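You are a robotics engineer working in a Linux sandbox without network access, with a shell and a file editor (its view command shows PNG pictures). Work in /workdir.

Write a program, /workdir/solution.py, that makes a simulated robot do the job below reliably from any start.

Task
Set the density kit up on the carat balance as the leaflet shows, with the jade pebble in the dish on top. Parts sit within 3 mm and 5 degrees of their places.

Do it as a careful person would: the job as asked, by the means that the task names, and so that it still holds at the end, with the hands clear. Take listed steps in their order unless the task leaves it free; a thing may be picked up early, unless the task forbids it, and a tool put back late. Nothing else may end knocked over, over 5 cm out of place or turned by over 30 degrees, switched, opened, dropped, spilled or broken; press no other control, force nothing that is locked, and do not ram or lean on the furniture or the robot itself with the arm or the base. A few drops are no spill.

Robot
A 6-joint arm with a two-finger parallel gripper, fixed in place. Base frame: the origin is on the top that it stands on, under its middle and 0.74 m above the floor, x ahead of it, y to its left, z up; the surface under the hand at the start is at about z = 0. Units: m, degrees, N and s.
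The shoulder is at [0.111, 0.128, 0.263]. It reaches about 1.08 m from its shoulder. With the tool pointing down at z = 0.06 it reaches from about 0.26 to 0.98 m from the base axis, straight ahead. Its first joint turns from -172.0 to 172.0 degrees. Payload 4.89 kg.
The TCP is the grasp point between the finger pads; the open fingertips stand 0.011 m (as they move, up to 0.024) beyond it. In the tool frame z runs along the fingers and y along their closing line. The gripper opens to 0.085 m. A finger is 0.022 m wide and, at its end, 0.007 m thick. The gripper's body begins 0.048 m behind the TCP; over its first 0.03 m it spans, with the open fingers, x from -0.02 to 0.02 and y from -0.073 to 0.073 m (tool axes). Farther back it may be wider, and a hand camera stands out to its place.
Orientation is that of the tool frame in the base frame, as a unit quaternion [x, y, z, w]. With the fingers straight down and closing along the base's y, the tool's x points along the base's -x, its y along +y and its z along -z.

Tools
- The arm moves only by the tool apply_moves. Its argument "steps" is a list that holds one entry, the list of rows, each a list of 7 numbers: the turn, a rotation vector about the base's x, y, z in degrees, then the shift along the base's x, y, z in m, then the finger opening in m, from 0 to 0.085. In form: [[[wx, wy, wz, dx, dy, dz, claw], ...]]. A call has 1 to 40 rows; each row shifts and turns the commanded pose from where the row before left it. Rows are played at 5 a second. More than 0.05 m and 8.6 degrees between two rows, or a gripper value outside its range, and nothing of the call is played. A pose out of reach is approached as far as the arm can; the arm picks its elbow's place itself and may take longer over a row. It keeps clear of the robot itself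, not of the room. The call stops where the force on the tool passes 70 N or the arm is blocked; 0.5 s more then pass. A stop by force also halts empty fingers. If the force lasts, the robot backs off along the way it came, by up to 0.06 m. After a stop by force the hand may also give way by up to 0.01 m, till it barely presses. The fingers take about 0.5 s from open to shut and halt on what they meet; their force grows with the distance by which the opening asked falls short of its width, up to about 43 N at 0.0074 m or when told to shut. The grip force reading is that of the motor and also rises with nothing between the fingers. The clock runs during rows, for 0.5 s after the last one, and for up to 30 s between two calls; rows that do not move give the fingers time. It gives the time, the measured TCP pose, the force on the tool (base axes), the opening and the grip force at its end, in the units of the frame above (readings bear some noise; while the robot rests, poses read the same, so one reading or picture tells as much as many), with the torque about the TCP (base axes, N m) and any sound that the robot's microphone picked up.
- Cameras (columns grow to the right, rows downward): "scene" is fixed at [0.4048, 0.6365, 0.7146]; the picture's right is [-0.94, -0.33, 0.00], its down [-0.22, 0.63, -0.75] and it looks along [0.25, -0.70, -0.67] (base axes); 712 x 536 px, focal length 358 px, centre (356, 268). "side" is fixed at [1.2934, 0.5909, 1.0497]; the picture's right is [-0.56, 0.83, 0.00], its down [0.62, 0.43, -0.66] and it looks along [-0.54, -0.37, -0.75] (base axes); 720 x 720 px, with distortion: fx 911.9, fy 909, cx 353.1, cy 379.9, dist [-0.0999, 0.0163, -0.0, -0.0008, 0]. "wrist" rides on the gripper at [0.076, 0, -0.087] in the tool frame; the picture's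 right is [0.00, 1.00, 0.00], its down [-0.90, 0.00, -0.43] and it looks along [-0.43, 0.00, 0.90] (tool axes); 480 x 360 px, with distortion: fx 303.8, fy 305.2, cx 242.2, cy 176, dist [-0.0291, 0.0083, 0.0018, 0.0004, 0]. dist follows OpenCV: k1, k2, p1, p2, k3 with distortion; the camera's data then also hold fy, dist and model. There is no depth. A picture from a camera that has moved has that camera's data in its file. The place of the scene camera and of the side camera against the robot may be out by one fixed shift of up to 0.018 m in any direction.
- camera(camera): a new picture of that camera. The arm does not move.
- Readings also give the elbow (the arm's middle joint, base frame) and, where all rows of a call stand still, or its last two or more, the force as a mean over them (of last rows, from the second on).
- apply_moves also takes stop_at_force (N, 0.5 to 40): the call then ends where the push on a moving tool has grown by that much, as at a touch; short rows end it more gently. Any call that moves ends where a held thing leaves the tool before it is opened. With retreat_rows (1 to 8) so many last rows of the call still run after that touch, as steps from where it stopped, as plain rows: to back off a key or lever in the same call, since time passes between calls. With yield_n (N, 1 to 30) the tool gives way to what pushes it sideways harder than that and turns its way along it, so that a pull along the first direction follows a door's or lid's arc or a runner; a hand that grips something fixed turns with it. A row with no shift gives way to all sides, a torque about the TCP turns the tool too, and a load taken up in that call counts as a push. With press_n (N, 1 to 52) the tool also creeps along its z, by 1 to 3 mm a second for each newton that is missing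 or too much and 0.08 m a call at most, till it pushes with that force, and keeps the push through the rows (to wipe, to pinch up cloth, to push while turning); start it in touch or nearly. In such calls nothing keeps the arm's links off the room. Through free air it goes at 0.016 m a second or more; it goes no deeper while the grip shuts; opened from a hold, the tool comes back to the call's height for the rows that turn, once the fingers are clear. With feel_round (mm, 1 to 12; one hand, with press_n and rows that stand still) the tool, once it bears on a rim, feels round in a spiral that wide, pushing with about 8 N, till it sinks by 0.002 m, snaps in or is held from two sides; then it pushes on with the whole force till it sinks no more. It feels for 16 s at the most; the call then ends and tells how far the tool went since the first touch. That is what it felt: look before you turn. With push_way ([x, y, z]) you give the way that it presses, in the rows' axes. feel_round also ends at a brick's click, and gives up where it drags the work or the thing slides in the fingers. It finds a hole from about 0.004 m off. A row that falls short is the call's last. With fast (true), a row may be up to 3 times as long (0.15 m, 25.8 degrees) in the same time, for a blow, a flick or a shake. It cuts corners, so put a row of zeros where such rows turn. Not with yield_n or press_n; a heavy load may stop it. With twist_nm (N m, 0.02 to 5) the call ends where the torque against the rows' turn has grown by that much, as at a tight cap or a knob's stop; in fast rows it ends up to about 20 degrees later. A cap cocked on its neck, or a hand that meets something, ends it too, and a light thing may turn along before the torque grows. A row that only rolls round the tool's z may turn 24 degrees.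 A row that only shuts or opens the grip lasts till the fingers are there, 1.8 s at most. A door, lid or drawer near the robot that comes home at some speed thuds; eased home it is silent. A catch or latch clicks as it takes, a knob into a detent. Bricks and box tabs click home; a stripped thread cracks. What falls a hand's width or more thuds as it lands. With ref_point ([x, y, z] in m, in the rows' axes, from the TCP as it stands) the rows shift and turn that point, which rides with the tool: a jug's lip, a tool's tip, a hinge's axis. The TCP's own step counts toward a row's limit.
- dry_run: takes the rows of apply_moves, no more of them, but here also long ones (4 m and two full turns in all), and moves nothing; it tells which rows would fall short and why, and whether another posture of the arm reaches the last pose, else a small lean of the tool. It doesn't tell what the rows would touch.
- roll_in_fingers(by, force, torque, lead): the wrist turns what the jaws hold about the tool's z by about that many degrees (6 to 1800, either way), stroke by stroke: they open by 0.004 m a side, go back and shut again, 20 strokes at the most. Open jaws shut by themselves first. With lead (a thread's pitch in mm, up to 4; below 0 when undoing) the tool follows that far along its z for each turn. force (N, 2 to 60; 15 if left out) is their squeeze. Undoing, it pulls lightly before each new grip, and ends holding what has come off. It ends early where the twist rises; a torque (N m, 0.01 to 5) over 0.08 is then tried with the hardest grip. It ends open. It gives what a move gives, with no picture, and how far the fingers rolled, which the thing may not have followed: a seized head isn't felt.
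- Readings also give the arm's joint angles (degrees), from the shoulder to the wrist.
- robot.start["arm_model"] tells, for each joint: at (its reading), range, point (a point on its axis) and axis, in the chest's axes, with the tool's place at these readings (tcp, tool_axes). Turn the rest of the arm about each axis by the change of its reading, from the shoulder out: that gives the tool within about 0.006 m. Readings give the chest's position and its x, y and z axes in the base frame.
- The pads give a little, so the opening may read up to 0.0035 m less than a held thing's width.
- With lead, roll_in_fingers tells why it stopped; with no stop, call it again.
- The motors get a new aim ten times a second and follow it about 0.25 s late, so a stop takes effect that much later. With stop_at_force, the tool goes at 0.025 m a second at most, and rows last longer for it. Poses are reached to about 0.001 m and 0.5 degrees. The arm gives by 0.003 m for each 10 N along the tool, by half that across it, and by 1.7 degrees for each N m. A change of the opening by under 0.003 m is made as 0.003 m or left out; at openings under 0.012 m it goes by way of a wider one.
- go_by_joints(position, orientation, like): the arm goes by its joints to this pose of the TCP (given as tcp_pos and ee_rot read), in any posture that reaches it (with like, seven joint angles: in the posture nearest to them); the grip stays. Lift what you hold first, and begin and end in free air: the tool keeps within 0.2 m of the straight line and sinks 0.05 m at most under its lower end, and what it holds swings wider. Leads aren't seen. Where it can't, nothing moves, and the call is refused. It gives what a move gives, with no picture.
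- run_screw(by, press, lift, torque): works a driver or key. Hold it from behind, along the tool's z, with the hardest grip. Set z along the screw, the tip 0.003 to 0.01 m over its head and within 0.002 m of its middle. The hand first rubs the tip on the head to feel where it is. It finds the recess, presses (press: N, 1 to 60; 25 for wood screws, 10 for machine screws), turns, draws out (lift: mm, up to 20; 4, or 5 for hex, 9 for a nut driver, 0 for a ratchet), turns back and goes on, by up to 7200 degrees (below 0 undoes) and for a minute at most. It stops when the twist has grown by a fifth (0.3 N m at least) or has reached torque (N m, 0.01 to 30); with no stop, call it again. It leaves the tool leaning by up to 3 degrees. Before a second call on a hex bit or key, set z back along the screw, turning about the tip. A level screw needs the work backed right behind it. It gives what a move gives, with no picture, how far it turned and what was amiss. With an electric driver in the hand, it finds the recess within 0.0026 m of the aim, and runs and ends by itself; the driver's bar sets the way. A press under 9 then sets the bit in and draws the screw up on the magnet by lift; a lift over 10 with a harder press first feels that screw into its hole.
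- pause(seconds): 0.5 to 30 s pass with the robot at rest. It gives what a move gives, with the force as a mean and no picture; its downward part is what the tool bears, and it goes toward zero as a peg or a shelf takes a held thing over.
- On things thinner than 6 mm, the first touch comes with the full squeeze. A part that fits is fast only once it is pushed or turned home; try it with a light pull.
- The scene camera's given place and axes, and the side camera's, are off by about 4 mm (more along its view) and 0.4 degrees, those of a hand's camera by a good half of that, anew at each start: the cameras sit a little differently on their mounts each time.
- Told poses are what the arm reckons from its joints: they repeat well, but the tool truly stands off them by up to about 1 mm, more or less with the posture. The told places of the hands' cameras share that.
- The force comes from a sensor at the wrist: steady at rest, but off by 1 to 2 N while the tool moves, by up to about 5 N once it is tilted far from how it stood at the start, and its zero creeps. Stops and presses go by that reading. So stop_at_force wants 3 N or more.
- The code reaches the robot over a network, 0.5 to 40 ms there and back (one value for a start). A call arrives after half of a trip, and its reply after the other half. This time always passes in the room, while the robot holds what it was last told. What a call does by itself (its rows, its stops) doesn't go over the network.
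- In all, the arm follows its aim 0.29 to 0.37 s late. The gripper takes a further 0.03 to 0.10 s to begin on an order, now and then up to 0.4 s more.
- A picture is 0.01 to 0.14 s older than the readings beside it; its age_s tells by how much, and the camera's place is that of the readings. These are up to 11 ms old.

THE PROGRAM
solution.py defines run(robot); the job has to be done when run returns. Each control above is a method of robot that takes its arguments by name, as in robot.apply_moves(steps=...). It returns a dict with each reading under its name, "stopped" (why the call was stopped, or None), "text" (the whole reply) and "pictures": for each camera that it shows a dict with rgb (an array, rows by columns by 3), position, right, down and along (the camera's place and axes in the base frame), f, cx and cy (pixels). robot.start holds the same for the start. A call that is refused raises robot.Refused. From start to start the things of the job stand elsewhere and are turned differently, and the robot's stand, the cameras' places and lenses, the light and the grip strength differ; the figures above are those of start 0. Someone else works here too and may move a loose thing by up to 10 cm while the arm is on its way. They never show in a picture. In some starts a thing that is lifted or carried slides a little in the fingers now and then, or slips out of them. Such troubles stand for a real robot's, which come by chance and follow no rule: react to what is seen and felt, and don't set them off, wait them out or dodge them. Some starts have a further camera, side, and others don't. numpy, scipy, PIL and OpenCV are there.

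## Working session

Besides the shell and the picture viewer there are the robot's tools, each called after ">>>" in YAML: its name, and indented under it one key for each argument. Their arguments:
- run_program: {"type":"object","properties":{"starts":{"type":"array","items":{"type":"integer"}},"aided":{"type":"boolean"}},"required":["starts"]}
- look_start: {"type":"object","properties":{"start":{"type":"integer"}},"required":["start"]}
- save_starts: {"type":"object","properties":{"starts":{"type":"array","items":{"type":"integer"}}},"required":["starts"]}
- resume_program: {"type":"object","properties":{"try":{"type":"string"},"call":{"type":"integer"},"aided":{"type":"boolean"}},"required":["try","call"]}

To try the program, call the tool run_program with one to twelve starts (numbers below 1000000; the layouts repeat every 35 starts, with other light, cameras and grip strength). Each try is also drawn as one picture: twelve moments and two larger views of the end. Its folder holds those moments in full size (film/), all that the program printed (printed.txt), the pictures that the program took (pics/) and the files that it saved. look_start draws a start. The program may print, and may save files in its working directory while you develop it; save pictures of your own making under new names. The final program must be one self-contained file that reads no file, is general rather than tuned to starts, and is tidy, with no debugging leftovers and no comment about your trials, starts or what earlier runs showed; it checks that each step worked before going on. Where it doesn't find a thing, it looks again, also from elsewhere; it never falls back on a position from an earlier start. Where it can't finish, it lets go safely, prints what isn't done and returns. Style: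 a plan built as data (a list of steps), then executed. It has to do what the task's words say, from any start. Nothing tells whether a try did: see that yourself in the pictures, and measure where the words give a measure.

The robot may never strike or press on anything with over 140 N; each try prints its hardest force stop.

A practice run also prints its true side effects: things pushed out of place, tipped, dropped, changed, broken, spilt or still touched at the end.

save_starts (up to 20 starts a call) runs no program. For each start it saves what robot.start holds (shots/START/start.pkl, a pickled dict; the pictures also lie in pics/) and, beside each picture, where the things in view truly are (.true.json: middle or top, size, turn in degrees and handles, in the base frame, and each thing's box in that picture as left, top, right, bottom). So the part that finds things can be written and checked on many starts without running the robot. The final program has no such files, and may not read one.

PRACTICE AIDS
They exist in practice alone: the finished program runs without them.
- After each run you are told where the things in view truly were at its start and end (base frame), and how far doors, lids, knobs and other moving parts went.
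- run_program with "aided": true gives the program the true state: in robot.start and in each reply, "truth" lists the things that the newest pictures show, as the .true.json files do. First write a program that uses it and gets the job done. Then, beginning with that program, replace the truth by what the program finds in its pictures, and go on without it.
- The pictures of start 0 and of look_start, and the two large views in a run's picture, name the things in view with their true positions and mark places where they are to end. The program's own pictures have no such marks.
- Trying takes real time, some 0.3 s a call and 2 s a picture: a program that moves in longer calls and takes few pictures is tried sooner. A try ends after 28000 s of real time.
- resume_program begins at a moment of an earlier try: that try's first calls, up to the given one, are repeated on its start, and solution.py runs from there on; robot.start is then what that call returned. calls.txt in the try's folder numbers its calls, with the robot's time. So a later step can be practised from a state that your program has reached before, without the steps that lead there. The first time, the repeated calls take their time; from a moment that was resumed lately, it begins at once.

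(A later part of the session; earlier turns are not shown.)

```bash
cd /workdir && cat src/a_geom.py src/b_shape.py src/b_things.py src/c_arm.py
```

```text
"""Sets the density kit up on the carat balance, as its leaflet shows.

Every part is found by fitting the edges of a small 3D model to pictures of the
hand camera. Grips and paths are picked against the same models, and each part
is measured in the fingers before it is seated and on the balance afterwards.
"""
import collections
import contextlib
import copy
import dataclasses
import functools
import itertools
from dataclasses import dataclass

import cv2
import numpy as np
from scipy import ndimage
from scipy.spatial.transform import Rotation

PI = np.pi
DEG = PI / 180
MM = 0.001
UP = np.array([0.0, 0.0, 1.0])


class Trouble(Exception):
    """A step did not work out and may be tried again; the message says what was seen or felt."""


class Unable(Exception):
    """The job can't be finished."""


# ---------------------------------------------------------------- poses

def pose(position=(0, 0, 0), turn=(0, 0, 0)):
    """A 4x4 pose from a position and a rotation vector."""
    T = np.eye(4)
    T[:3, :3] = cv2.Rodrigues(np.array(turn, float))[0]
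    T[:3, 3] = position
    return T


def flat(x=0.0, y=0.0, z=0.0, yaw=0.0):
    return pose((x, y, z), (0, 0, yaw))


def inverse(T):
    out = np.eye(4)
    out[:3, :3] = T[:3, :3].T
    out[:3, 3] = -T[:3, :3].T @ T[:3, 3]
    return out


def carry(T, points):
    return np.asarray(points, float) @ T[:3, :3].T + T[:3, 3]


def shifted(T, shift):
    out = T.copy()
    out[:3, 3] += shift
    return out


def rotvec(R):
    return Rotation.from_matrix(R[:3, :3]).as_rotvec()


def yaw_of(T):
    return np.arctan2(T[1, 0], T[0, 0])


def tilt_of(T):
    return np.arccos(np.clip(T[2, 2], -1, 1))


def wrap(angle):
    return (angle + PI) % (2 * PI) - PI


def unit(v):
    return v / np.maximum(np.linalg.norm(v, axis=-1, keepdims=True), 1e-12)


def advanced(T, shift, turn):
    """The pose shifted, and turned about its own origin."""
    out = pose(turn=turn) @ T
    out[:3, 3] = T[:3, 3] + shift
    return out


def between(A, B, share):
    return advanced(A, share * (B - A)[:3, 3], share * rotvec(B[:3, :3] @ A[:3, :3].T))


TOOL_DOWN = np.diag([-1.0, 1.0, -1.0, 1.0])


def tool_pose(position, yaw, pitch=0.0, roll=0.0):
    """The tool pointing down, turned by yaw; a pitch below 0 swings the fingers away from the camera."""
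    return flat(*position, yaw) @ pose(turn=(0, pitch, 0)) @ pose(turn=(roll, 0, 0)) @ TOOL_DOWN


# ---------------------------------------------------------------- shapes

def box(x, y, z, frame=np.eye(4)):
    """A solid box from its three ranges: (pose, half sizes, is round)."""
    spans = np.array([x, y, z], float)
    return frame @ pose(spans.mean(1)), np.abs(spans[:, 1] - spans[:, 0]) / 2, False


def rod(x, y, z, radius):
    """A solid upright cylinder."""
    return pose((x, y, np.mean(z))), np.array([radius, radius, abs(z[1] - z[0]) / 2]), True


def span(half, middle=0.0):
    return middle - half, middle + half


class Solids:
    """Boxes and cylinders packed for distance and line-of-sight tests."""

    def __init__(self, solids):
        self.count = len(solids)
        self.axes = np.array([s[0][:3, :3] for s in solids]).reshape(-1, 3, 3)
        self.centre = np.array([s[0][:3, 3] for s in solids]).reshape(-1, 3)
        self.half = np.array([s[1] for s in solids]).reshape(-1, 3)
        self.round = np.array([s[2] for s in solids], bool)

    def _local(self, points):
        every = points @ self.axes.transpose(1, 0, 2).reshape(3, -1)
        return every.reshape(len(points), -1, 3) - np.einsum('kij,ki->kj', self.axes, self.centre)

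    def distance(self, points):
        if not self.count:
            return np.full(len(points), 1.0)
        local = self._local(points)
        q = np.abs(local) - self.half
        q[:, self.round, 0] = np.hypot(local[:, self.round, 0], local[:, self.round, 1]) - self.half[self.round, 0]
        q[:, self.round, 1] = -1.0
        outside = np.maximum(q, 0)
        return (np.sqrt(np.einsum('nki,nki->nk', outside, outside)) + np.minimum(q.max(2), 0)).min(1)

    def hide(self, eye, points, shrink=0.3 * MM):
        """Which points have a solid between them and the eye."""
        if not self.count or not len(points):
            return np.zeros(len(points), bool)
        start = self._local(eye[None])
        way = self._local(points) - start
        way[np.abs(way) < 1e-9] = 1e-9
        half = self.half - shrink
        one, two = (-half - start) / way, (half - start) / way
        enter, leave = np.minimum(one, two).max(2), np.maximum(one, two).min(2)
        a = (way[..., :2] ** 2).sum(2)
        b = (way[..., :2] * start[..., :2]).sum(2)
        root = b * b - a * ((start[..., :2] ** 2).sum(2) - half[:, 0] ** 2)
        reach = np.sqrt(np.maximum(root, 0))
        enter = np.where(self.round, np.maximum(enter, (-b - reach) / a), enter)
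        leave = np.where(self.round, np.minimum(leave, (-b + reach) / a), leave)
        return ((enter < leave) & (enter < 1) & (leave > 0)).any(1)


def placed(solids, T):
    return [(T @ S, half, is_round) for S, half, is_round in solids]


def balls_in(solids):
    """Balls (x, y, z, radius) that fill the solids."""
    balls = []
    for S, half, is_round in solids:
        radius = min(half.min(), 0.01)
        step = max(1.3 * radius, 0.008)
        ticks = [np.linspace(radius - h, h - radius, 1 + int(np.ceil(2 * (h - radius) / step))) for h in half]
        if is_round:
            rim = half[0] - radius
            turns = np.linspace(0, 2 * PI, max(1, int(np.ceil(2 * PI * rim / step))), endpoint=False)
            grid = [(rim * np.cos(a), rim * np.sin(a), z) for a in turns for z in ticks[2]]
        else:
            grid = list(itertools.product(*ticks))
        balls.append(np.c_[carry(S, grid), np.full(len(grid), radius)])
    return np.vstack(balls)


def moved_balls(balls, T):
    return np.c_[carry(T, balls[:, :3]), balls[:, 3]]


def stroke(start, end, step=0.003):
    """Points and tangents along a straight edge."""
    start, end = np.array(start, float), np.array(end, float)
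    count = max(1, round(np.linalg.norm(end - start) / step + 0.01))
    shares = (np.arange(count)[:, None] + 0.5) / count
    return np.c_[start + shares * (end - start), np.tile(unit(end - start), (count, 1))]


def loop(corners, step=0.003):
    return np.vstack([stroke(a, b, step) for a, b in zip(corners, corners[1:] + corners[:1])])


def oblong(x, y, z, step=0.003):
    return loop([(x[0], y[0], z), (x[1], y[0], z), (x[1], y[1], z), (x[0], y[1], z)], step)


def uprights(x, y, z, step=0.003):
    return np.vstack([stroke((a, b, z[0]), (a, b, z[1]), step) for a in x for b in y])


def ring(x, y, z, radius, count=48):
    a = (np.arange(count) + 0.5) * 2 * PI / count
    return np.c_[x + radius * np.cos(a), y + radius * np.sin(a), z + 0 * a, -np.sin(a), np.cos(a), 0 * a]


def tube(x, y, z, radius, count=4):
    """Rows (x, y, z, radius) along an upright round wall, whose outline depends on the eye."""
    shares = (np.arange(count) + 0.5) / count
    radius = np.broadcast_to(radius, 2)
    return np.c_[np.tile((x, y), (count, 1)), np.interp(shares, (0, 1), z), np.interp(shares, (0, 1), radius)]


class Shape:
    """A thing in its own frame: solids to keep clear of, and the edges that a camera sees of it.

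    marks are the edges to search for from afar, undersides the further ones when it is upside down.
    period is the turn after which it looks the same, 0 if round; colour is the hue that it shows at the points skin.
    topples are the turns that lay it down on the table, tips those from which it rocks upright by itself.
    """

    def __init__(self, solids, edges, marks, tubes=(), opaque=None, period=PI, colour=None, skin=(),
                 undersides=(), topples=(), tips=()):
        self.solids, self.period = solids, period
        self.marks, self.all_marks = np.vstack(marks), np.vstack([*marks, *undersides])
        self.blockers = solids if opaque is None else opaque
        self.opaque, self.body = Solids(self.blockers), Solids(solids)
        self.balls = balls_in(solids)
        self.edges = np.vstack(edges)
        self.tubes = np.vstack([np.zeros((0, 4)), *tubes])
        self.colour, self.skin = colour, np.reshape(skin, (-1, 3))
        self.middle = (self.balls[:, :3].min(0) + self.balls[:, :3].max(0)) / 2
        self.lies = [np.eye(4)] + [self.laid(pose(turn=np.multiply(turn, DEG))) for turn in topples]
        self.tips = [self.laid(pose(turn=np.multiply(turn, DEG))) for turn in tips]

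    def laid(self, T):
        """The pose, turned as T is, in which the thing touches the table with its middle over the origin."""
        return shifted(T, -np.r_[carry(T, self.middle)[:2], carry(T, self.edges[:, :3])[:, 2].min()])

    def gap(self, balls):
        """The least distance from these balls, given in the thing's frame."""
        return (self.body.distance(balls[:, :3]) - balls[:, 3]).min()

    def outline(self, eye):
        """Edge points and their tangents, for an eye in the thing's frame."""
        axis, radius = self.tubes[:, :3], self.tubes[:, 3:]
        toward = (eye - axis) * (1, 1, 0)
        ratio = np.minimum(radius / np.maximum(np.linalg.norm(toward, axis=1, keepdims=True), 1e-6), 1)
        toward = unit(toward)
        sides = [axis + radius * (ratio * toward + s * np.sqrt(1 - ratio ** 2) * np.cross(UP, toward)) for s in (1, -1)]
        return np.vstack([self.edges[:, :3], *sides]), np.vstack([self.edges[:, 3:], np.tile(UP, (2 * len(axis), 1))])


PLATE_TOP, PAN_TOP, POST_TOP, DECK_TOP, BAR_UNDER, BAR_TOP, DISH_FLOOR = 0.062, 0.066, 0.13, 0.0305, 0.088, 0.098, 0.013
SIDES = (1, -1)


def balance_shape():
    """Origin under the pan's middle; x runs along the pan's two pins and y toward the display."""
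    def panel(x, shares, step):
        y, z = np.interp(shares, (0, 1), (0.0962, 0.1491)), np.interp(shares, (0, 1), (0.058, 0.0296))
        return loop([(-x, y[0], z[0]), (x, y[0], z[0]), (x, y[1], z[1]), (-x, y[1], z[1])], step)

    slope = pose((0, 0.09, PLATE_TOP), (-28.2 * DEG, 0, 0))
    solids = [box(span(0.092), span(0.09), (0, PLATE_TOP)), box(span(0.092), (0.09, 0.155), (0, 0.027)),
              box(span(0.092), (0, 0.073), (-0.028, -0.0005), slope), rod(0, 0, (PLATE_TOP, PAN_TOP), 0.026)]
    solids += [rod(s * 0.016, 0, (PAN_TOP, 0.079), 0.004) for s in SIDES]
    edges = [ring(0, 0, PAN_TOP, 0.0258), oblong(span(0.0847), span(0.0818), PLATE_TOP, 0.008),
             panel(0.084, (0, 1), 0.008), panel(0.047, (0.12, 0.564), 0.008)]
    edges += [ring(s * 0.016, 0, 0.079, 0.0028, 12) for s in SIDES]
    marks = [panel(0.084, (0, 1), 0.012), panel(0.047, (0.12, 0.564), 0.012),
             loop([(-0.091, 0.09, 0.058), (-0.091, -0.089, 0.058), (0.091, -0.089, 0.058), (0.091, 0.09, 0.058)], 0.02)[:27]]
    walls = []
    for y in (0.047, -0.047):
        edges += [oblong(span(a), span(b, y), z) for a, b in ((0.0339, 0.008), (0.0296, 0.0035)) for z in (PLATE_TOP, 0.068)]
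        marks += [oblong(span(0.033), span(0.007, y), 0.065, 0.008)]
        walls += [box(span(0.0339), (y + s * 0.0035, y + s * 0.008), (PLATE_TOP, 0.068)) for s in SIDES]
        walls += [box((s * 0.0296, s * 0.0339), span(0.008, y), (PLATE_TOP, 0.068)) for s in SIDES]
    tubes = [tube(s * 0.016, 0, (PAN_TOP, 0.078), 0.004) for s in SIDES]
    return Shape(solids, edges, marks, tubes, solids + walls, 2 * PI)


def frame_shape():
    """A bar along x with two holes, and at each end a post with a pin on top."""
    x, y = span(0.0578), span(0.013)
    solids = [box(x, y, (0, 0.01))]
    edges = [oblong(x, y, 0.01), oblong(x, y, 0)]
    marks = [oblong(x, y, 0.01, 0.006)]
    for s in SIDES:
        x, y = span(0.0039, s * 0.0538), span(0.0067)
        solids += [box(x, y, (0.01, POST_TOP)), rod(s * 0.0538, 0, (POST_TOP, 0.144), 0.003)]
        edges += [uprights(x, y, (0.01, POST_TOP), 0.005), oblong(x, y, POST_TOP, 0.002), ring(s * 0.016, 0, 0.01, 0.0043, 16)]
        marks += [uprights((s * 0.0538,), span(0.004), (0.02, 0.14), 0.012)]
    tubes = [tube(s * 0.0538, 0, (POST_TOP, 0.142), 0.0029, 5) for s in SIDES]
    return Shape(solids, edges, marks, tubes, topples=[(93, 0, 0)])


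def bridge_shape():
    """A deck along y on two thin legs, with a ring on top."""
    x, y = span(0.0288), span(0.0497)
    solids = [box(x, y, (0.0223, DECK_TOP))] + [box(x, (s * 0.0443, s * 0.0497), (0, 0.024)) for s in SIDES]
    edges = [oblong(x, y, DECK_TOP)] + [ring(0, 0, z, r) for z, r in (
        (0.0303, 0.0261), (0.034, 0.0261), (0.0351, 0.0272), (0.0351, 0.029), (DECK_TOP, 0.029))]
    for s in SIDES:
        leg = (s * 0.0443, s * 0.0497)
        edges += [uprights(x, leg, (0, 0.0223)), oblong(x, leg, 0), stroke((s * x[1], -0.044, 0.0223), (s * x[1], 0.044, 0.0223))]
    wall = [box((0.0264, 0.0288), span(0.0036), (0.029, 0.034), flat(yaw=a)) for a in np.arange(24) * PI / 12]
    marks = [oblong(x, y, DECK_TOP, 0.006), ring(0, 0, 0.033, 0.0275, 24)]
    feet = [oblong(x, (s * 0.0443, s * 0.0497), 0, 0.006) for s in SIDES] + [uprights(x, span(0.047), (0, 0.024), 0.006)]
    skin = [(a, b, 0.028) for a in (-0.018, 0.018) for b in (-0.038, 0, 0.038)]
    return Shape(solids + [rod(0, 0, (DECK_TOP, 0.036), 0.029)], edges, marks, opaque=solids + wall,
                 colour=(-0.085, 0.15), skin=skin, undersides=feet, topples=[(180, 0, 0), (90, 0, 0), (0, 90, 0)])


def cup_shape():
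    edges = [ring(0, 0, 0.0695, 0.0259, 64), ring(0, 0, 0.0003, 0.0248)]
    marks = [ring(0, 0, 0.0695, 0.0255, 40), ring(0, 0, 0, 0.0248, 40)]
    return Shape([rod(0, 0, (0, 0.07), 0.026)], edges, marks, [tube(0, 0, (0, 0.0695), (0.0248, 0.0254), 20)],
                 [rod(0, 0, (0, 0.02), 0.0248)], 0)


def hanger_shape():
    """A bar along x with a pin on top, and below it a basket on two wires."""
    x, y = span(0.0616), span(0.009)
    opaque = [box(x, y, (BAR_UNDER + 0.0003, BAR_TOP)), rod(0, 0, (BAR_TOP, 0.106), 0.003), rod(0, 0, (0.0003, 0.0083), 0.0153)]
    wires = [box(span(half), span(0.0015), z) for half, z in (
        (0.016, (0, 0.033)), (0.012, (0.033, 0.039)), (0.008, (0.039, 0.046)), (0.003, (0.046, BAR_UNDER)))]
    edges = [oblong(x, y, BAR_UNDER + 0.0003), oblong(x, y, BAR_TOP - 0.0002), uprights(x, y, (BAR_UNDER, BAR_TOP), 0.002),
             ring(0, 0, 0.0083, 0.016, 32), ring(0, 0, 0.0003, 0.0153, 32), ring(0, 0, 0.0083, 0.0139, 32)]
    tubes = [tube(0, 0, (BAR_TOP, 0.105), 0.003), tube(0, 0, (0.002, 0.0083), 0.016, 3)]
    for s in SIDES:
        edges += [ring(s * 0.0538, 0, BAR_TOP - 0.0002, 0.0035, 16)]
        edges += [stroke((s * 0.0021 + off, 0, 0.0504), (s * 0.0152 + off, 0, 0.0297), 0.005) for off in span(0.001)]
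        tubes += [tube(s * 0.0021, 0, (0.052, BAR_UNDER), 0.0008, 5), tube(s * 0.0152, 0, (0.009, 0.028), 0.0008)]
    marks = [oblong(x, y, z, 0.012) for z in (BAR_UNDER, BAR_TOP)] + [ring(0, 0, 0.004, 0.016, 16)]
    marks += [stroke((0, 0, 0.05), (0, 0, BAR_UNDER), 0.005), uprights(span(0.015), (0,), (0.01, 0.032), 0.005)]
    return Shape(opaque + wires, edges, marks, tubes, opaque, colour=(0.25, -0.075),
                 skin=[(a * s, 0, 0.093) for a in (0.015, 0.03, 0.043) for s in SIDES], topples=[(94.5, 0, 0), (0, 62, 0)])


def dish_shape():
    """A shallow tray on a boss with a socket."""
    boss = rod(0, 0, (0, 0.0091), 0.013)
    solids = [rod(0, 0, (DISH_FLOOR, 0.0213), 0.023), rod(0, 0, (0.009, DISH_FLOOR), 0.017), boss]
    opaque = [boss, rod(0, 0, (0.0091, 0.0128), 0.0165), rod(0, 0, (0.0118, 0.0128), 0.0205)]
    opaque += [box((0.0205, 0.0227), span(0.0029), (0.0132, 0.0213), flat(yaw=a)) for a in np.arange(24) * PI / 12]
    edges = [ring(0, 0, z, r, count) for z, r, count in (
        (0.0212, 0.0229, 64), (0.0212, 0.0209, 32), (0.0131, 0.0229, 32), (0.0132, 0.0198, 16),
        (0, 0.013, 32), (0.0092, 0.013, 24), (0, 0.0044, 12))]
    tubes = [tube(0, 0, (0.0131, 0.0213), 0.0229), tube(0, 0, (0, 0.009), 0.013)]
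    return Shape(solids, edges, [ring(0, 0, 0.02, 0.022, 40)], tubes, opaque, 0,
                 undersides=[ring(0, 0, 0, 0.013, 30), ring(0, 0, 0.013, 0.0229, 40)],
                 topples=[(180, 0, 0), (53, 0, 0)], tips=[(75, 0, 0)])


def pebble_shape():
    outline = [ring(0, 0, 0.008, 0.011, 16)]
    return Shape([rod(0, 0, (0, 0.017), 0.012)], outline, outline, period=0, colour=(-0.12, -0.095), skin=[(0, 0, 0.009)])


def rest_shape():
    x, y = span(0.0594), span(0.0345)
    solids = [box(x, y, (0, 0.012))] + [box(span(0.005, s * 0.04), span(0.016), (0.012, 0.111)) for s in SIDES]
    edges = [oblong(x, y, 0.012, 0.005)] + [uprights(span(0.0046, s * 0.04), span(0.0156), (0.012, 0.11), 0.012) for s in SIDES]
    return Shape(solids, edges, edges, colour=(0.1, -0.1), skin=[(a, b, 0.008) for a in (-0.05, 0, 0.05) for b in span(0.025)])


def leaflet_shape():
    """Origin in the middle of the card's foot; the card leans back toward -y."""
    lean = pose((0, 0, 0.003), (30.2 * DEG, 0, 0))
    corners = carry(lean, [(-0.2105, 0, 0), (0.2105, 0, 0), (0.2105, 0, 0.303), (-0.2105, 0, 0.303)])
    card = box(span(0.2105), (-0.004, -0.0005), (0, 0.303), lean)
    solids = [card, box(span(0.2105), (-0.03, -0.0005), (0.02, 0.303), lean), box(span(0.2105), (-0.195, -0.06), (0, 0.1))]
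    return Shape(solids, [loop(list(corners), 0.01)], [loop(list(corners), 0.02)], opaque=[card], period=2 * PI)


BALANCE, LEAFLET, REST = 'balance', 'leaflet', 'hanger rest'
FRAME, BRIDGE, CUP, HANGER, DISH, PEBBLE = 'frame', 'bridge', 'cup', 'hanger', 'dish', 'pebble'
SHAPES = {BALANCE: balance_shape(), LEAFLET: leaflet_shape(), REST: rest_shape(), FRAME: frame_shape(),
          BRIDGE: bridge_shape(), CUP: cup_shape(), HANGER: hanger_shape(), DISH: dish_shape(), PEBBLE: pebble_shape()}


# ---------------------------------------------------------------- the arm and the hand

OPEN = 0.085
STAND = [box((-0.13, 0.151), (-0.217, 0.135), (0.068, 0.098)), rod(0, 0, (0, 0.07), 0.115),
         rod(-0.079, -0.172, (0.1, 1.5), 0.03), rod(0.06, 0, (0.1, 0.34), 0.07)]


def fingertip(opening):
    """How far the fingertips stand beyond the TCP at this opening."""
    return np.sqrt(0.057 ** 2 - (opening / 2 - 0.005) ** 2) - 0.0322


@functools.lru_cache(maxsize=64)
def hand_balls(opening):
    """Balls (x, y, z, radius) that cover the fingers, the gripper and its camera, in the tool frame."""
    half, tip = opening / 2, fingertip(opening)
    knuckle = np.array([half + 0.007, tip - 0.043])
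    elbow = np.array([half + 0.024, tip - 0.05])
    crank = np.array([np.interp(opening, [0, 0.02, 0.058, OPEN], [0.054, 0.058, 0.065, 0.067]),
                      np.interp(opening, [0, 0.02, 0.058, OPEN], [-0.066, -0.072, -0.083, -0.092])])
    side = [(x, half + 0.0035, tip - back, 0.0035) for x in (-0.008, 0, 0.008) for back in (0.003, 0.009)]
    side += [(x, half + 0.007, tip - back, 0.007) for x in (-0.005, 0.005) for back in (0.014, 0.024, 0.034)]
    for share in np.linspace(0, 1, 6):
        side += [(x, *(knuckle + share * ((0.0127, -0.083) - knuckle)), 0.008) for x in (-0.012, 0, 0.012)]
    for share in np.linspace(0, 1, 5):
        side += [(x, *(elbow + share * (crank - elbow)), 0.008) for x in (-0.008, 0.008)]
    side += [(0, 0.01, -0.069, 0.021), (0, 0.023, -0.087, 0.022), (0.012, 0.01, -0.095, 0.022),
             (-0.012, 0.01, -0.095, 0.022)]
    side += [(-0.048, 0.009, z, 0.012) for z in (-0.093, -0.105, -0.118)]
    middle = [(0, 0, z, 0.041) for z in np.arange(-0.125, -0.25, -0.024)]
    middle += [(0.083, 0, -0.102, 0.027), (0.05, 0, -0.125, 0.014), (-0.042, 0, -0.185, 0.01)]
    return np.array(side + [(x, -y, z, r) for x, y, z, r in side] + middle)


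class Arm:
    """Closed-form kinematics of the six-joint arm, elbow up, with sizes from the robot's own model."""

    def __init__(self, start):
        model = start['arm_model']
        point = np.array(model['point']) + start['chest position']
        axis = np.array(model['axis'])
        self.hub = point[0]
        self.limits = np.array(model['range'])[[0, 1, 3, 4, 5, 6]] * DEG
        self.limits += np.array([4, 4, 0, 6, 0, 6])[:, None] * DEG * (1, -1)
        self.limits[2] = 12 * DEG, self.limits[2, 1] - 4 * DEG
        self.limits[4] = 20 * DEG, 160 * DEG
        self.offset = (point[5] - self.hub) @ axis[1]
        self.upper = np.linalg.norm(np.cross(point[3] - point[1], axis[1]))
        self.fore = np.linalg.norm(np.cross(point[4] - point[3], axis[1]))
        self.neck = (point[5] - point[6]) @ axis[5]
        self.tool = (np.array(model['tcp']) + start['chest position'] - point[5]) @ axis[6]

    def wrist(self, T):
        return T[..., :3, 3] - self.tool * T[..., :3, 2]

    def solve(self, Ts):
        """For a stack of tool poses: joint angles, whether each is in range, and balls along the links."""
        x, z = Ts[:, :3, 0], Ts[:, :3, 2]
        wrist = self.wrist(Ts) - self.hub
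        radius = np.hypot(wrist[:, 0], wrist[:, 1])
        swing = wrap(np.arctan2(wrist[:, 1], wrist[:, 0]) - np.arcsin(np.clip(self.offset / radius, -1, 1)))
        ahead = np.c_[np.cos(swing), np.sin(swing), 0 * swing]
        left = np.cross(UP, ahead)
        back = unit(np.cross(left, z))
        neck = wrist + self.neck * back
        out, up = (neck * ahead).sum(1), neck[:, 2]
        cosine = (out ** 2 + up ** 2 - self.upper ** 2 - self.fore ** 2) / (2 * self.upper * self.fore)
        bend = np.arccos(np.clip(cosine, -1, 1))
        lean = np.arctan2(out, up) - np.arctan2(self.fore * np.sin(bend), self.upper + self.fore * np.cos(bend))
        pitch = np.arctan2(back[:, 2], -(back * ahead).sum(1))
        roll = np.arctan2((np.cross(back, x) * z).sum(1), (back * x).sum(1))
        joints = np.c_[swing, lean, bend, lean + bend - pitch, np.arccos(np.clip((left * z).sum(1), -1, 1)), roll]
        fine = ((joints > self.limits[:, 0]) & (joints < self.limits[:, 1])).all(1) & (radius > self.offset + 0.03)
        elbow = self.upper * (np.sin(lean)[:, None] * ahead + np.cos(lean)[:, None] * UP)
        hinge = neck - self.offset * left
        links = [(elbow + s * (hinge - elbow), 0.05) for s in np.linspace(0, 1, 9)]
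        links += [(hinge + s * left, 0.048) for s in (-0.02, 0.04, 0.09, 0.13)]
        links += [(neck + s * back, 0.046) for s in (0.02, -0.035, -0.07)] + [(wrist - 0.02 * z, 0.046)]
        links += [(s * elbow + self.offset * left, 0.065) for s in (0.4, 0.6, 0.8, 1.0)]
        balls = np.stack([np.c_[p + self.hub, np.full(len(Ts), r)] for p, r in links], 1)
        shoulder = np.stack([s * elbow + self.offset * left + self.hub for s in (0, 0.15, 0.3, 0.45, 0.6)], 1)
        return joints, fine, balls, shoulder

    def clearance(self, Ts, balls, solids):
        """The least gap at each tool pose between the arm with these tool balls and the solids; -1 out of reach."""
        Ts = np.asarray(Ts)
        _, fine, links, shoulder = self.solve(Ts)
        gaps = np.full(len(Ts), -1.0)
        for part in np.array_split(np.flatnonzero(fine), 1 + len(Ts) // 40):
            if not len(part):
                continue
            tool = np.einsum('nij,bj->nbi', Ts[part, :3, :3], balls[:, :3]) + Ts[part, None, :3, 3]
            centres = np.concatenate([tool, links[part, :, :3]], 1)
            radii = np.r_[balls[:, 3], links[0, :, 3] + 0.005]
            gap = (solids.distance(centres.reshape(-1, 3)).reshape(len(part), -1) - radii).min(1)
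            own = np.linalg.norm(tool[:, :, None] - shoulder[part, None], axis=3).min(2) - balls[:, 3] - 0.075
            gaps[part] = np.minimum(gap, own.min(1))
        return gaps

    def _polar(self, T):
        """A tool pose as the wrist's radius, bearing and height, the tool's heading, and its lean."""
        wrist = self.wrist(T) - self.hub
        joints = self.solve(T[None])[0][0]
        axis = np.cross(-UP, T[:3, 2])
        lean = unit(axis) * np.arccos(np.clip(-T[2, 2], -1, 1))
        heading = yaw_of(pose(turn=-lean) @ T @ TOOL_DOWN)
        heading = joints[0] - joints[5] + wrap(heading - joints[0] + joints[5])
        bearing = joints[0] + wrap(np.arctan2(wrist[1], wrist[0]) - joints[0])
        return np.r_[np.hypot(*wrist[:2]), bearing, wrist[2], heading, flat(yaw=-heading)[:3, :3] @ lean]

    def _from_polar(self, state):
        radius, bearing, height, heading = state[:4]
        T = flat(yaw=heading) @ pose(turn=state[4:]) @ TOOL_DOWN
        T[:3, 3] = self.hub + (radius * np.cos(bearing), radius * np.sin(bearing), height) + self.tool * T[:3, 2]
        return T

    def drawn_in(self, T, radius, rise):
        """The tool pose higher up and, on the same bearing, no farther out than this radius."""
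        state = self._polar(T)
        state[0], state[2] = min(state[0], radius), state[2] + rise
        return self._from_polar(state)

    def route(self, A, B, height, inner=0.0):
        """Poses from A up to the wrist height given, round the base, and down to B."""
        a, b = self._polar(A), self._polar(B)
        corners = [a]
        for end in (a, b):
            corner = end.copy()
            corner[2] = max(end[2], height - self.hub[2])
            longest = np.sqrt(max((self.upper + self.fore - 0.02) ** 2 - (corner[2] + 0.03) ** 2, 0.01)) + self.neck
            if corner[2] > end[2]:
                corner[0] = min(max(end[0], inner), longest)
            corners.append(corner)
        corners.append(b)
        path = [A]
        for one, two in zip(corners, corners[1:]):
            change = np.abs(two - one)
            count = int(np.ceil(max((change[0] + change[2] + change[1] * max(one[0], two[0])) / 0.02,
                                    (change[3] + change[4:].sum()) / (6 * DEG))))
            path += [self._from_polar(one + (two - one) * (i + 1) / count) for i in range(count)]
        return path


def line(A, B, step=0.008, turn=4 * DEG):
    """Poses along the straight way from A to B, both included."""
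    shift, swing = B[:3, 3] - A[:3, 3], rotvec(B[:3, :3] @ A[:3, :3].T)
    count = int(np.ceil(max(np.linalg.norm(shift) / step, np.linalg.norm(swing) / turn, 1)))
    return [advanced(A, shift * i / count, swing * i / count) for i in range(count + 1)]


def timed(path, speed):
    """The path resampled to one pose a row, easing in and out; speed is in metres a row."""
    steps = [max(np.linalg.norm(B[:3, 3] - A[:3, 3]) / speed,
                 np.linalg.norm(rotvec(B[:3, :3] @ A[:3, :3].T)) / (8 * DEG), 1e-6) for A, B in zip(path, path[1:])]
    along = np.r_[0, np.cumsum(steps)]
    count = int(np.ceil(along[-1])) + 3
    pace = np.minimum(np.minimum(np.arange(count) + 1, count - np.arange(count)), 3.0)
    index = np.interp(along[-1] * np.cumsum(pace) / pace.sum(), along, np.arange(len(path)))
    whole = np.minimum(index.astype(int), len(path) - 2)
    return [between(path[i], path[i + 1], at - i) for i, at in zip(whole, index)]
```

```bash
cd /workdir && cat src/d_vision.py src/e_search.py
```

```text
# ---------------------------------------------------------------- seeing

_SIN, _COS = np.sin(25.5 * DEG), np.cos(25.5 * DEG)
MOUNT = np.array([[0, -_COS, -_SIN, 0.0757], [1, 0, 0, 0], [0, -_SIN, _COS, -0.087], [0, 0, 0, 1]])
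RESTING = np.array([0.02, 0.02, 0.4 * MM, 0.1 * DEG, 0.1 * DEG, 0.3])
LOOSE = np.array([0.02, 0.02, 0.02, 0.15, 0.15, 0.3])


class View:
    """A picture with the pose of its camera. One of the hand camera rides on the tool pose by the mount."""

    def __init__(self, picture, tool=None, mount=None, opening=None):
        self.rgb = np.asarray(picture['rgb'])[..., :3]
        self.focal = np.array([picture['f'], picture.get('fy', picture['f'])], float)
        self.centre = np.array([picture['cx'], picture['cy']], float)
        self.dist = np.array(picture.get('dist', np.zeros(5)), float)
        self.size = np.array(self.rgb.shape[1::-1])
        self.light = cv2.GaussianBlur((self.rgb.astype(np.float32) / 255) ** 2.2, (0, 0), 0.7)
        self.tool, self.mount = (camera_pose(picture), np.eye(4)) if tool is None else (tool, mount)
        self.free = np.ones(self.rgb.shape[:2], np.uint8)
        if opening is not None:
            self._mask_fingers(opening)

    @property
    def camera(self):
        return self.tool @ self.mount

    @property
    def eye(self):
        return self.camera[:3, 3]

    def _mask_fingers(self, opening):
        half, tip = opening / 2, fingertip(opening)
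        blocks = [(span(0.0115), (half - 0.0005, half + 0.008), (tip - 0.04, tip + 0.0005)),
                  (span(0.009), (half, half + 0.0145), (tip - 0.04, tip - 0.005)),
                  (span(0.02), (half - 0.002, half + 0.032), (tip - 0.055, tip - 0.035)),
                  (span(0.016), (half + 0.005, half + 0.052), (tip - 0.08, tip - 0.055))]
        for (x, y, z), side in itertools.product(blocks, (1, -1)):
            corners = np.array(list(itertools.product(x, y, z))) * (1, side, 1)
            pixels = self.project(carry(self.tool, corners))[0]
            cv2.fillConvexPoly(self.free, cv2.convexHull(np.round(pixels).astype(np.int32)), 0)
        self.free = cv2.erode(self.free, np.ones((9, 9), np.uint8))

    def tint(self, colour):
        """Per pixel, from 0 to 1, how near its hue comes to this one: (red - green, blue - green) over the sum."""
        red, green, blue = np.moveaxis(cv2.GaussianBlur(self.rgb.astype(np.float32), (0, 0), 0.8), 2, 0)
        total = red + green + blue + 30
        off = ((red - green) / total - colour[0]) ** 2 + ((blue - green) / total - colour[1]) ** 2
        return np.exp(-(off / (0.45 * np.hypot(*colour)) ** 2) ** 2).astype(np.float32)

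    def cover(self, balls):
        """Masks what lies behind these balls."""
        rays = self.rays(np.stack(np.meshgrid(*(np.arange(0, n, 4) + 1.5 for n in self.size)), -1))
        toward = balls[:, :3] - self.eye
        clear = (rays @ toward.T < np.sqrt(np.maximum((toward ** 2).sum(1) - balls[:, 3] ** 2, 0))).all(1)
        clear = clear.reshape(-1, len(range(0, self.size[0], 4))).astype(np.uint8)
        self.free &= cv2.resize(clear, tuple(self.size.tolist()), interpolation=cv2.INTER_NEAREST)

    def project(self, points):
        """Pixels of the points, and the points in the camera's frame."""
        local = carry(inverse(self.camera), points)
        x, y = np.moveaxis(np.clip(local[..., :2] / np.maximum(local[..., 2:], 1e-3), -2, 2), -1, 0)
        k1, k2, p1, p2 = self.dist[:4]
        r = x * x + y * y
        grow = 1 + k1 * r + k2 * r * r
        bent = np.stack([x * grow + 2 * p1 * x * y + p2 * (r + 2 * x * x),
                         y * grow + p1 * (r + 2 * y * y) + 2 * p2 * x * y], -1)
        return bent * self.focal + self.centre, local

    def shows(self, pixels, local, border=4):
        inside = ((pixels > border) & (pixels < self.size - 1 - border)).all(-1) & (local[..., 2] > 0.03)
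        at = np.clip(np.round(pixels).astype(int), 0, self.size - 1)
        return inside & (self.free[at[..., 1], at[..., 0]] > 0)

    def rays(self, pixels):
        K = np.array([[self.focal[0], 0, self.centre[0]], [0, self.focal[1], self.centre[1]], [0, 0, 1]])
        plain = cv2.undistortPoints(np.asarray(pixels, float).reshape(-1, 1, 2), K, self.dist)[:, 0]
        return unit(np.c_[plain, np.ones(len(plain))]) @ self.camera[:3, :3].T

    def onto(self, pixels, height):
        """Where the pixels' rays meet the level plane at this height."""
        rays = self.rays(pixels)
        return self.eye + rays * ((height - self.eye[2]) / np.minimum(rays[:, 2], -1e-3))[:, None]


def camera_pose(picture):
    T = np.eye(4)
    T[:3, :3] = Rotation.from_matrix(np.array([picture['right'], picture['down'], picture['along']]).T).as_matrix()
    T[:3, 3] = picture['position']
    return T


def sample(image, pixels):
    pixels = pixels.astype(np.float32)
    return cv2.remap(image, pixels[..., 0], pixels[..., 1], cv2.INTER_LINEAR, borderMode=cv2.BORDER_REPLICATE)


def unhidden(shape, T, view, others):
    """Which of the model's edge points lie in the picture with nothing in front of them."""
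    eye = carry(inverse(T), view.eye)
    points = shape.outline(eye)[0]
    index = np.flatnonzero(view.shows(*view.project(carry(T, points))))
    index = index[~shape.opaque.hide(eye, points[index])]
    return index if others is None else index[~others.hide(view.eye, carry(T, points[index]), shrink=0)]


def project_edges(shape, T, view, index):
    """For these edge points, unless seen end-on: their place, pixel, place before the camera and image normal."""
    points, tangents = shape.outline(carry(inverse(T), view.eye))
    points, tangents = carry(T, points[index]), tangents[index] @ T[:3, :3].T
    pixels, local = view.project(points)
    along = view.project(points + MM * tangents)[0] - pixels
    keep = np.linalg.norm(along, axis=1) * local[:, 2] > 0.25 * MM * view.focal[0]
    return points[keep], pixels[keep], local[keep], unit(along[keep]) @ [[0, 1], [-1, 0]]


def nearest_edges(view, pixels, normals, reach):
    """For each pixel the offset along its normal to the likeliest picture edge, and that edge's strength.

    With a long reach, the shift that suits most pixels decides between edges that run side by side.
    """
    steps = np.arange(-np.ceil(reach) - 1.5, np.ceil(reach) + 1.6, 0.5)
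    across = pixels[:, None] + steps[None, :, None] * normals[:, None]
    along = (normals @ [[0, 1], [-1, 0]])[:, None]
    profile = sum(sample(view.light, across + side * along) for side in (-1.2, 0, 1.2)) / 3
    profile /= (profile.mean(1, keepdims=True) + 0.01) ** 0.7
    slope = np.linalg.norm(profile[:, 2:] - profile[:, :-2], axis=2)
    before, middle, after = slope[:, :-2], slope[:, 1:-1], slope[:, 2:]
    steps, rows = steps[2:-2], np.arange(len(pixels))
    strength = np.where((middle >= before) & (middle > after), middle ** 2 / (middle ** 2 + 0.035 ** 2), 0)
    worth, expected, width = strength * middle ** 0.25, np.zeros((len(pixels), 1)), 0.6 * reach
    if reach > 2:
        shifts = np.array([s for s in itertools.product(np.arange(-reach, reach + 1), repeat=2) if np.hypot(*s) <= reach])
        wide = ndimage.gaussian_filter1d(worth, 1.6, axis=1)
        votes = wide[rows[:, None], np.round((normals @ shifts.T - steps[0]) * 2).astype(int)].sum(0)
        expected = normals @ shifts[np.argmax(votes * (1 - 0.15 * (shifts ** 2).sum(1) / reach ** 2))][:, None]
        width = 0.8 + 0.2 * reach
    best = np.argmax(worth * np.exp(-0.5 * ((steps - expected) / width) ** 2), 1)
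    bend = np.minimum(before[rows, best] - 2 * middle[rows, best] + after[rows, best], -1e-9)
    nudge = np.clip(0.5 * (before[rows, best] - after[rows, best]) / bend, -0.5, 0.5)
    return steps[best] + 0.5 * nudge, strength[rows, best]


@dataclass
class Fit:
    pose: np.ndarray
    support: float
    seen: float
    tinted: float = 1.0

    @property
    def merit(self):
        """The share of the edges that the pictures bear out, held down where little is seen or the colour is wrong."""
        return (self.support * self.seen + 0.15) / (self.seen + 0.6) * min(1.0, self.tinted + 0.4)


def fit(shape, T, views, slack=RESTING, reaches=(6, 4, 3, 2, 1.5, 1.5), others=None, mount=None):
    """Moves the model from pose T onto the edges of the views.

    slack is how far each of the six freedoms (base axes) is expected to be off.
    With mount, that hand-camera mount is corrected in place along the way.
    """
    slack = np.r_[slack, [0.003] * 3 + [0.5 * DEG] * 3] if mount is not None else np.asarray(slack, float)
    moved = np.zeros(len(slack))
    for stage, reach in enumerate(reaches):
        if stage % 3 == 0:
            shown = [unhidden(shape, T, view, others) for view in views]
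        rows, offsets, strengths = [np.zeros((0, len(slack)))], [np.zeros(0)], [np.zeros(0)]
        for view, index in zip(views, shown):
            points, pixels, local, normals = project_edges(shape, T, view, index)
            if not len(points):
                continue
            offset, strength = nearest_edges(view, pixels, normals, reach)
            pull = normals * view.focal / local[:, 2:]
            pull = np.c_[pull, -(pull * local[:, :2]).sum(1) / local[:, 2]]
            push = pull @ view.camera[:3, :3].T
            row = [push, np.cross(points - T[:3, 3], push)]
            if mount is not None:
                row += [-pull, -np.cross(local, pull)]
            rows.append(np.hstack(row))
            offsets.append(offset)
            strengths.append(strength)
        J, offset, strength = np.vstack(rows), np.concatenate(offsets), np.concatenate(strengths)
        step = np.zeros(len(slack))
        for _ in range(4):
            weight = strength / (1 + ((offset - J @ step) / (0.4 * reach)) ** 2) ** 2
            H = (J.T * weight) @ J + np.diag(slack ** -2.0)
            step = np.linalg.solve(H, J.T @ (weight * offset) - moved / slack ** 2)
        moved += step
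        T = advanced(T, step[:3], step[3:6])
        if mount is not None:
            mount[:] = mount @ pose(step[6:9], step[9:])
    support = (strength * np.exp(-0.5 * (offset - J @ step) ** 2 / 0.8 ** 2)).sum() / max(len(offset), 1)
    return Fit(T, support, len(offset) / len(shape.edges), tinted(shape, T, views, others))


def tinted(shape, T, views, others):
    """The share of the model's skin that has its colour in the views."""
    if shape.colour is None:
        return 1.0
    points, values = carry(T, shape.skin), [0.3]
    for view in views:
        pixels, local = view.project(points)
        shown = view.shows(pixels, local) & ~(others is not None and others.hide(view.eye, points, shrink=0))
        if shown.any():
            values += list(sample(view.tint(shape.colour), pixels[None, shown])[0])
    return np.mean(values)


def fit_blob(shape, T, views, slack=RESTING, others=None):
    """Places a small rounded thing by the patches of its colour; its x axis comes to lie along its length."""
    middle = carry(T, shape.skin[0])
    normal, right = np.diag((0.001 / np.maximum(slack[:3], 0.001)) ** 2), np.zeros(3)
    spreads, matches = [], []
    for view in views:
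        pixel, local = view.project(middle[None])
        if not view.shows(pixel, local, border=12)[0] or (others is not None and others.hide(view.eye, middle[None])[0]):
            continue
        radius = shape.solids[0][1][0] * view.focal[0] / local[0, 2]
        mask = cv2.morphologyEx((view.tint(shape.colour) > 0.1).astype(np.uint8), cv2.MORPH_CLOSE, np.ones((3, 3)))
        outlines = [c for c in cv2.findContours(mask, cv2.RETR_EXTERNAL, cv2.CHAIN_APPROX_NONE)[0]
                    if 0.25 < cv2.contourArea(c) / (PI * radius ** 2) < 2 and np.linalg.norm(c.mean((0, 1)) - pixel) < 2 * radius]
        matches.append(bool(outlines))
        if outlines:
            hull = cv2.convexHull(np.vstack(outlines))[:, 0]
            moments = cv2.moments((view.onto(hull, middle[2])[:, :2] - middle[:2]).astype(np.float32) / MM)
            spot = middle + np.array([moments['m10'], moments['m01'], 0]) / moments['m00'] * MM
            ray = unit(spot - view.eye)
            across = np.eye(3) - np.outer(ray, ray)
            normal, right = normal + across, right + across @ (spot - middle)
            spread = np.array([[moments['mu20'], moments['mu11']], [moments['mu11'], moments['mu02']]]) / moments['m00']
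            spreads.append(spread * MM ** 2 - np.outer(ray[:2], ray[:2]) * (shape.skin[0, 2] / ray[2]) ** 2 / 4)
    if not spreads:
        return Fit(T, 0.0, len(matches))
    length = np.linalg.eigh(np.mean(spreads, 0))[1][:, 1]
    place = middle + np.linalg.solve(normal, right) - shape.skin[0]
    return Fit(flat(*place, np.arctan2(length[1], length[0])), np.mean(matches), len(matches) / 2)


class Sweep:
    """Searches a patch of the table for a shape, by how well its marks run along the edges of several views."""

    def __init__(self, views, origin, x, y, cell):
        self.views, self.origin, self.cell, self.layers = views, origin, cell, {}
        self.grid = np.stack(np.meshgrid(np.arange(*x, cell), np.arange(*y, cell), [0.0]), -1)[:, :, 0]
        self.grain = []
        for view in views:
            tone = cv2.GaussianBlur(np.sqrt(view.rgb.astype(np.float32) / 255 + 0.02), (0, 0), 1.0)
            gy, gx = np.gradient(tone, axis=(0, 1))
            xx, yy, xy = (gx * gx).sum(2), (gy * gy).sum(2), (gx * gy).sum(2)
            grain = np.dstack([xx - yy, 2 * xy]) / (xx + yy + 0.012 ** 2)[..., None] * view.free[..., None]
            blur = 0.4 * cell * view.focal[0] / max(view.eye[2] / max(-view.camera[2, 2], 0.4), 0.1)
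            self.grain.append(cv2.GaussianBlur(grain.astype(np.float32), (0, 0), max(blur, 0.5)))

    def _layer(self, level):
        """At this level, per cell, the form that tells how well a 3D tangent runs along the pictures' edges."""
        if level not in self.layers:
            points = carry(self.origin, self.grid + UP * level * self.cell)
            total = np.zeros((6, *points.shape[:2]), np.float32)
            seen = np.full(points.shape[:2], 0.7, np.float32)
            for view, grain in zip(self.views, self.grain):
                pixels, local = view.project(points)
                shown = view.shows(pixels, local)
                c, s = np.moveaxis(sample(grain, pixels) * shown[..., None], -1, 0)
                right, down, along = (self.origin[:3, :3].T @ view.camera[:3, :3]).T
                ray = (local[..., :2] / np.maximum(local[..., 2:], 0.03)).astype(np.float32)
                a = [right[i] - ray[..., 0] * along[i] for i in range(3)]
                b = [down[i] - ray[..., 1] * along[i] for i in range(3)]
                for k, (i, j) in enumerate(zip(*np.triu_indices(3))):
                    total[k] -= (c * (a[i] * a[j] - b[i] * b[j]) + s * (a[i] * b[j] + b[i] * a[j])) * (1 if i == j else 2)
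                seen += shown
            self.layers[level] = total / seen
        return self.layers[level]

    def _tint(self, level, colour):
        """At this level, per cell, how much the pictures show of the colour."""
        if (level, colour) not in self.layers:
            points = carry(self.origin, self.grid + UP * level * self.cell)
            total, seen = 0.0, 0.7
            for view in self.views:
                pixels, local = view.project(points)
                shown = view.shows(pixels, local)
                total, seen = total + shown * sample(view.tint(colour), pixels), seen + shown
            self.layers[level, colour] = (total / seen).astype(np.float32)[None]
        return self.layers[level, colour]

    def best(self, shape, count, lie=np.eye(4), yaws=None, avoid=None):
        """The likeliest poses of the shape, lying as given, that stand clear of the solids to avoid."""
        marks = shape.all_marks if tilt_of(lie) > 60 * DEG else shape.marks
        points, tangents = carry(lie, np.vstack([marks[:, :3], shape.skin])), marks[:, 3:] @ lie[:3, :3].T
        if yaws is None:
            period = shape.period if abs(lie[2, 2]) > 0.999 else 2 * PI
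            yaws = np.arange(0, period + 1e-6, self.cell / np.hypot(*points[:, :2].T).max())
        rows, columns = self.grid.shape[:2]
        top, turn = np.full((rows, columns), -1.0, np.float32), np.zeros((rows, columns))
        for yaw in yaws:
            score = np.zeros((rows, columns), np.float32)
            cells = np.round(carry(flat(yaw=yaw), points) / self.cell).astype(int)
            for (dx, dy, level), t in itertools.zip_longest(cells, carry(flat(yaw=yaw), tangents)):
                if abs(dx) >= columns or abs(dy) >= rows:
                    continue
                into = score[max(-dy, 0):rows - max(dy, 0), max(-dx, 0):columns - max(dx, 0)]
                if t is None:
                    layer, weights = self._tint(level, shape.colour), [0.6 * len(tangents) / len(shape.skin)]
                else:
                    layer, weights = self._layer(level), np.outer(t, t)[np.triu_indices(3)]
                for channel, weight in zip(layer, np.float32(weights)):
                    if abs(weight) > 0.05:
                        into += weight * channel[max(dy, 0):rows + min(dy, 0), max(dx, 0):columns + min(dx, 0)]
            turn[score > top] = yaw
            top = np.maximum(top, score)
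        peaks = np.argwhere(top == ndimage.maximum_filter(top, 5))
        peaks = peaks[np.argsort(-top[tuple(peaks.T)])][:400]
        poses = (self.origin @ flat(*self.grid[row, column], turn[row, column]) @ lie for row, column in peaks)
        return list(itertools.islice((T for T in poses if avoid is None or overlap(shape, T, avoid) < 0.02), count))

    def patches(self, colour, avoid, count=2):
        """Poses on the strongest patches of the colour at any height, with x along their length."""
        volume = np.concatenate([self._tint(level, colour) for level in range(round(0.24 / self.cell))])
        points = carry(self.origin, self.grid + UP * self.cell * np.arange(len(volume))[:, None, None, None])
        likely = volume > 0.25
        volume[likely] *= avoid.distance(points[likely]) > 0.003
        for _ in range(count):
            peak = np.unravel_index(np.argmax(ndimage.uniform_filter(volume, 3)), volume.shape)
            if volume[peak] > 0.35:
                labels = ndimage.label(volume > 0.7 * volume[peak], np.ones((3, 3, 3)))[0]
                patch = points[labels == labels[peak]]
                length = np.linalg.svd(patch - patch.mean(0), full_matrices=False)[2][0]
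                yield flat(*patch.mean(0), np.arctan2(length[1], length[0])) @ pose(turn=(0, -np.arcsin(length[2]), 0))
                volume[np.linalg.norm(points - patch.mean(0), axis=3) < 0.07] = 0


def overlap(shape, T, solids):
    """How deep the thing at T reaches into the solids or the table."""
    centres, radii = carry(T, shape.balls[:, :3]), shape.balls[:, 3]
    return (radii - np.minimum(solids.distance(centres), centres[:, 2])).max()


def measure(name, T, views, slack=RESTING, others=None, **options):
    if name == PEBBLE:
        return fit_blob(SHAPES[name], T, views, slack, others)
    return fit(SHAPES[name], T, views, slack, others=others, **options)


def best_of(fits):
    return max(fits, key=lambda found: found.merit, default=Fit(np.eye(4), 0.0, 0.0))


def grope(name, starts, views, slack, others):
    """The best fit from many starting poses."""
    rough = sorted((measure(name, T, views, slack, others, reaches=(8, 4, 2)) for T in starts), key=lambda found: -found.merit)
    return best_of(measure(name, found.pose, views, slack, others) for found in rough[:4])


def around(T, xs, ys, zs, tips=(0,)):
    """Poses round T: shifted along the axes, and tipped about the y axis."""
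    return [pose((x, y, z), (0, tip, 0)) @ T for x, y, z, tip in itertools.product(xs, ys, zs, tips)]


def candidates(name, sweep, others, avoid, yaws):
    """Batches of fits of the thing in the sweep: upright, then by its colour alone, then lying in other ways."""
    shape, views = SHAPES[name], sweep.views
    for lie in shape.lies:
        guesses = sweep.best(shape, 4, lie, yaws, avoid)
        yield [measure(name, T, views, RESTING, others) for T in guesses]
        if name not in (LEAFLET, REST):
            fits = [measure(name, T, views, LOOSE, others, reaches=(10, 8, 6, 4, 3, 2, 1.5)) for T in guesses]
            yield [dataclasses.replace(found, support=found.support - 0.05) for found in fits]
        if name in (HANGER, PEBBLE) and lie is shape.lies[0]:
            rolls, shifts = (np.arange(24) * 15 * DEG, (-0.02, 0, 0.02)) if name == HANGER else ((0,), (0,))
            for patch in sweep.patches(shape.colour, avoid):
                patch = patch if name == HANGER else flat(*patch[:3, 3])
                starts = [patch @ pose((x, 0, 0), (roll, 0, 0)) @ pose(-shape.skin.mean(0)) for roll in rolls for x in shifts]
                yield [grope(name, [T for T in starts if overlap(shape, T, avoid) < 0.025], views, LOOSE, others)]


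def search(name, sweep, others, avoid, yaws=None):
    """The best fit of the thing anywhere in the sweep that doesn't reach into the solids to avoid."""
    best = best_of([])
    for fits in candidates(name, sweep, others, avoid, yaws):
        best = best_of([best] + [found for found in fits if overlap(SHAPES[name], found.pose, avoid) < 0.008])
        if best.merit > 0.6:
            break
    return best


def balance_likeness(T, view):
    """How well brightness and blueness round pose T follow the balance: white case, dark panel, blue top round it."""
    panel = [(x, 0.0962 + 0.053 * share, 0.058 - 0.0284 * share, light, blue)
             for x, share, light, blue in [(x, 0.35, 0.6, -0.3) for x in np.linspace(-0.035, 0.035, 6)]
             + [(x, share, 0.15, 0.3) for x in np.linspace(-0.07, 0.07, 10) for share in (0.75, 0.9)]
             + [(x, 0.35, 0.45, 1.3) for x in (-0.07, -0.063, 0.063, 0.07)]]
    top = [(x, y, PLATE_TOP, 0.85, 0) for x in np.linspace(-0.07, 0.07, 5) for y in (-0.075, 0.072, 0.087)]
    top += [(x, y, PLATE_TOP, 0.85, 0) for x in (-0.07, 0.07) for y in (-0.04, 0, 0.04)]
    slots = [(x, y, 0.065, 0.35, 0) for x in (-0.02, 0, 0.02) for y in (-0.053, -0.041, 0.041, 0.053)]
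    table = [(x, y, 0, 0.45, 1) for x in (-0.15, 0.15) for y in np.linspace(0, 0.16, 5)]
    table += [(x, 0.21, 0, 0.45, 1) for x in np.linspace(-0.09, 0.09, 5)]
    spots = np.array(panel + top + slots + table)
    pixels, local = view.project(carry(T, spots[:, :3]))
    shown = view.shows(pixels, local)
    if shown.mean() < 0.6:
        return 0.0
    colour = sample(view.rgb, pixels[None, shown])[0].astype(float)
    seen = colour.mean(1), (colour[:, 2] - colour[:, 0]) / (colour.sum(1) + 60)
    return np.mean([np.nan_to_num(np.corrcoef(seen[k], spots[shown, 3 + k])[0, 1]) for k in (0, 1)])


def spot_balance(view):
    """Poses at which one far view may show the balance, with a score, the best first."""
    shape = SHAPES[BALANCE]
    guesses = Sweep([view], np.eye(4), (-1.0, 1.0), (-1.0, 1.0), 0.008).best(shape, 300)
    guesses += [T @ flat(yaw=PI) for T in guesses]
    guesses.sort(key=lambda T: -balance_likeness(T, view))
    fits = [fit(shape, T, [view], RESTING * (1, 1, 20, 1, 1, 1), (4, 3, 2, 2, 1.5)) for T in guesses[:12]]
    return sorted(((f.support * balance_likeness(f.pose, view), f.pose) for f in fits), key=lambda pair: -pair[0])
```

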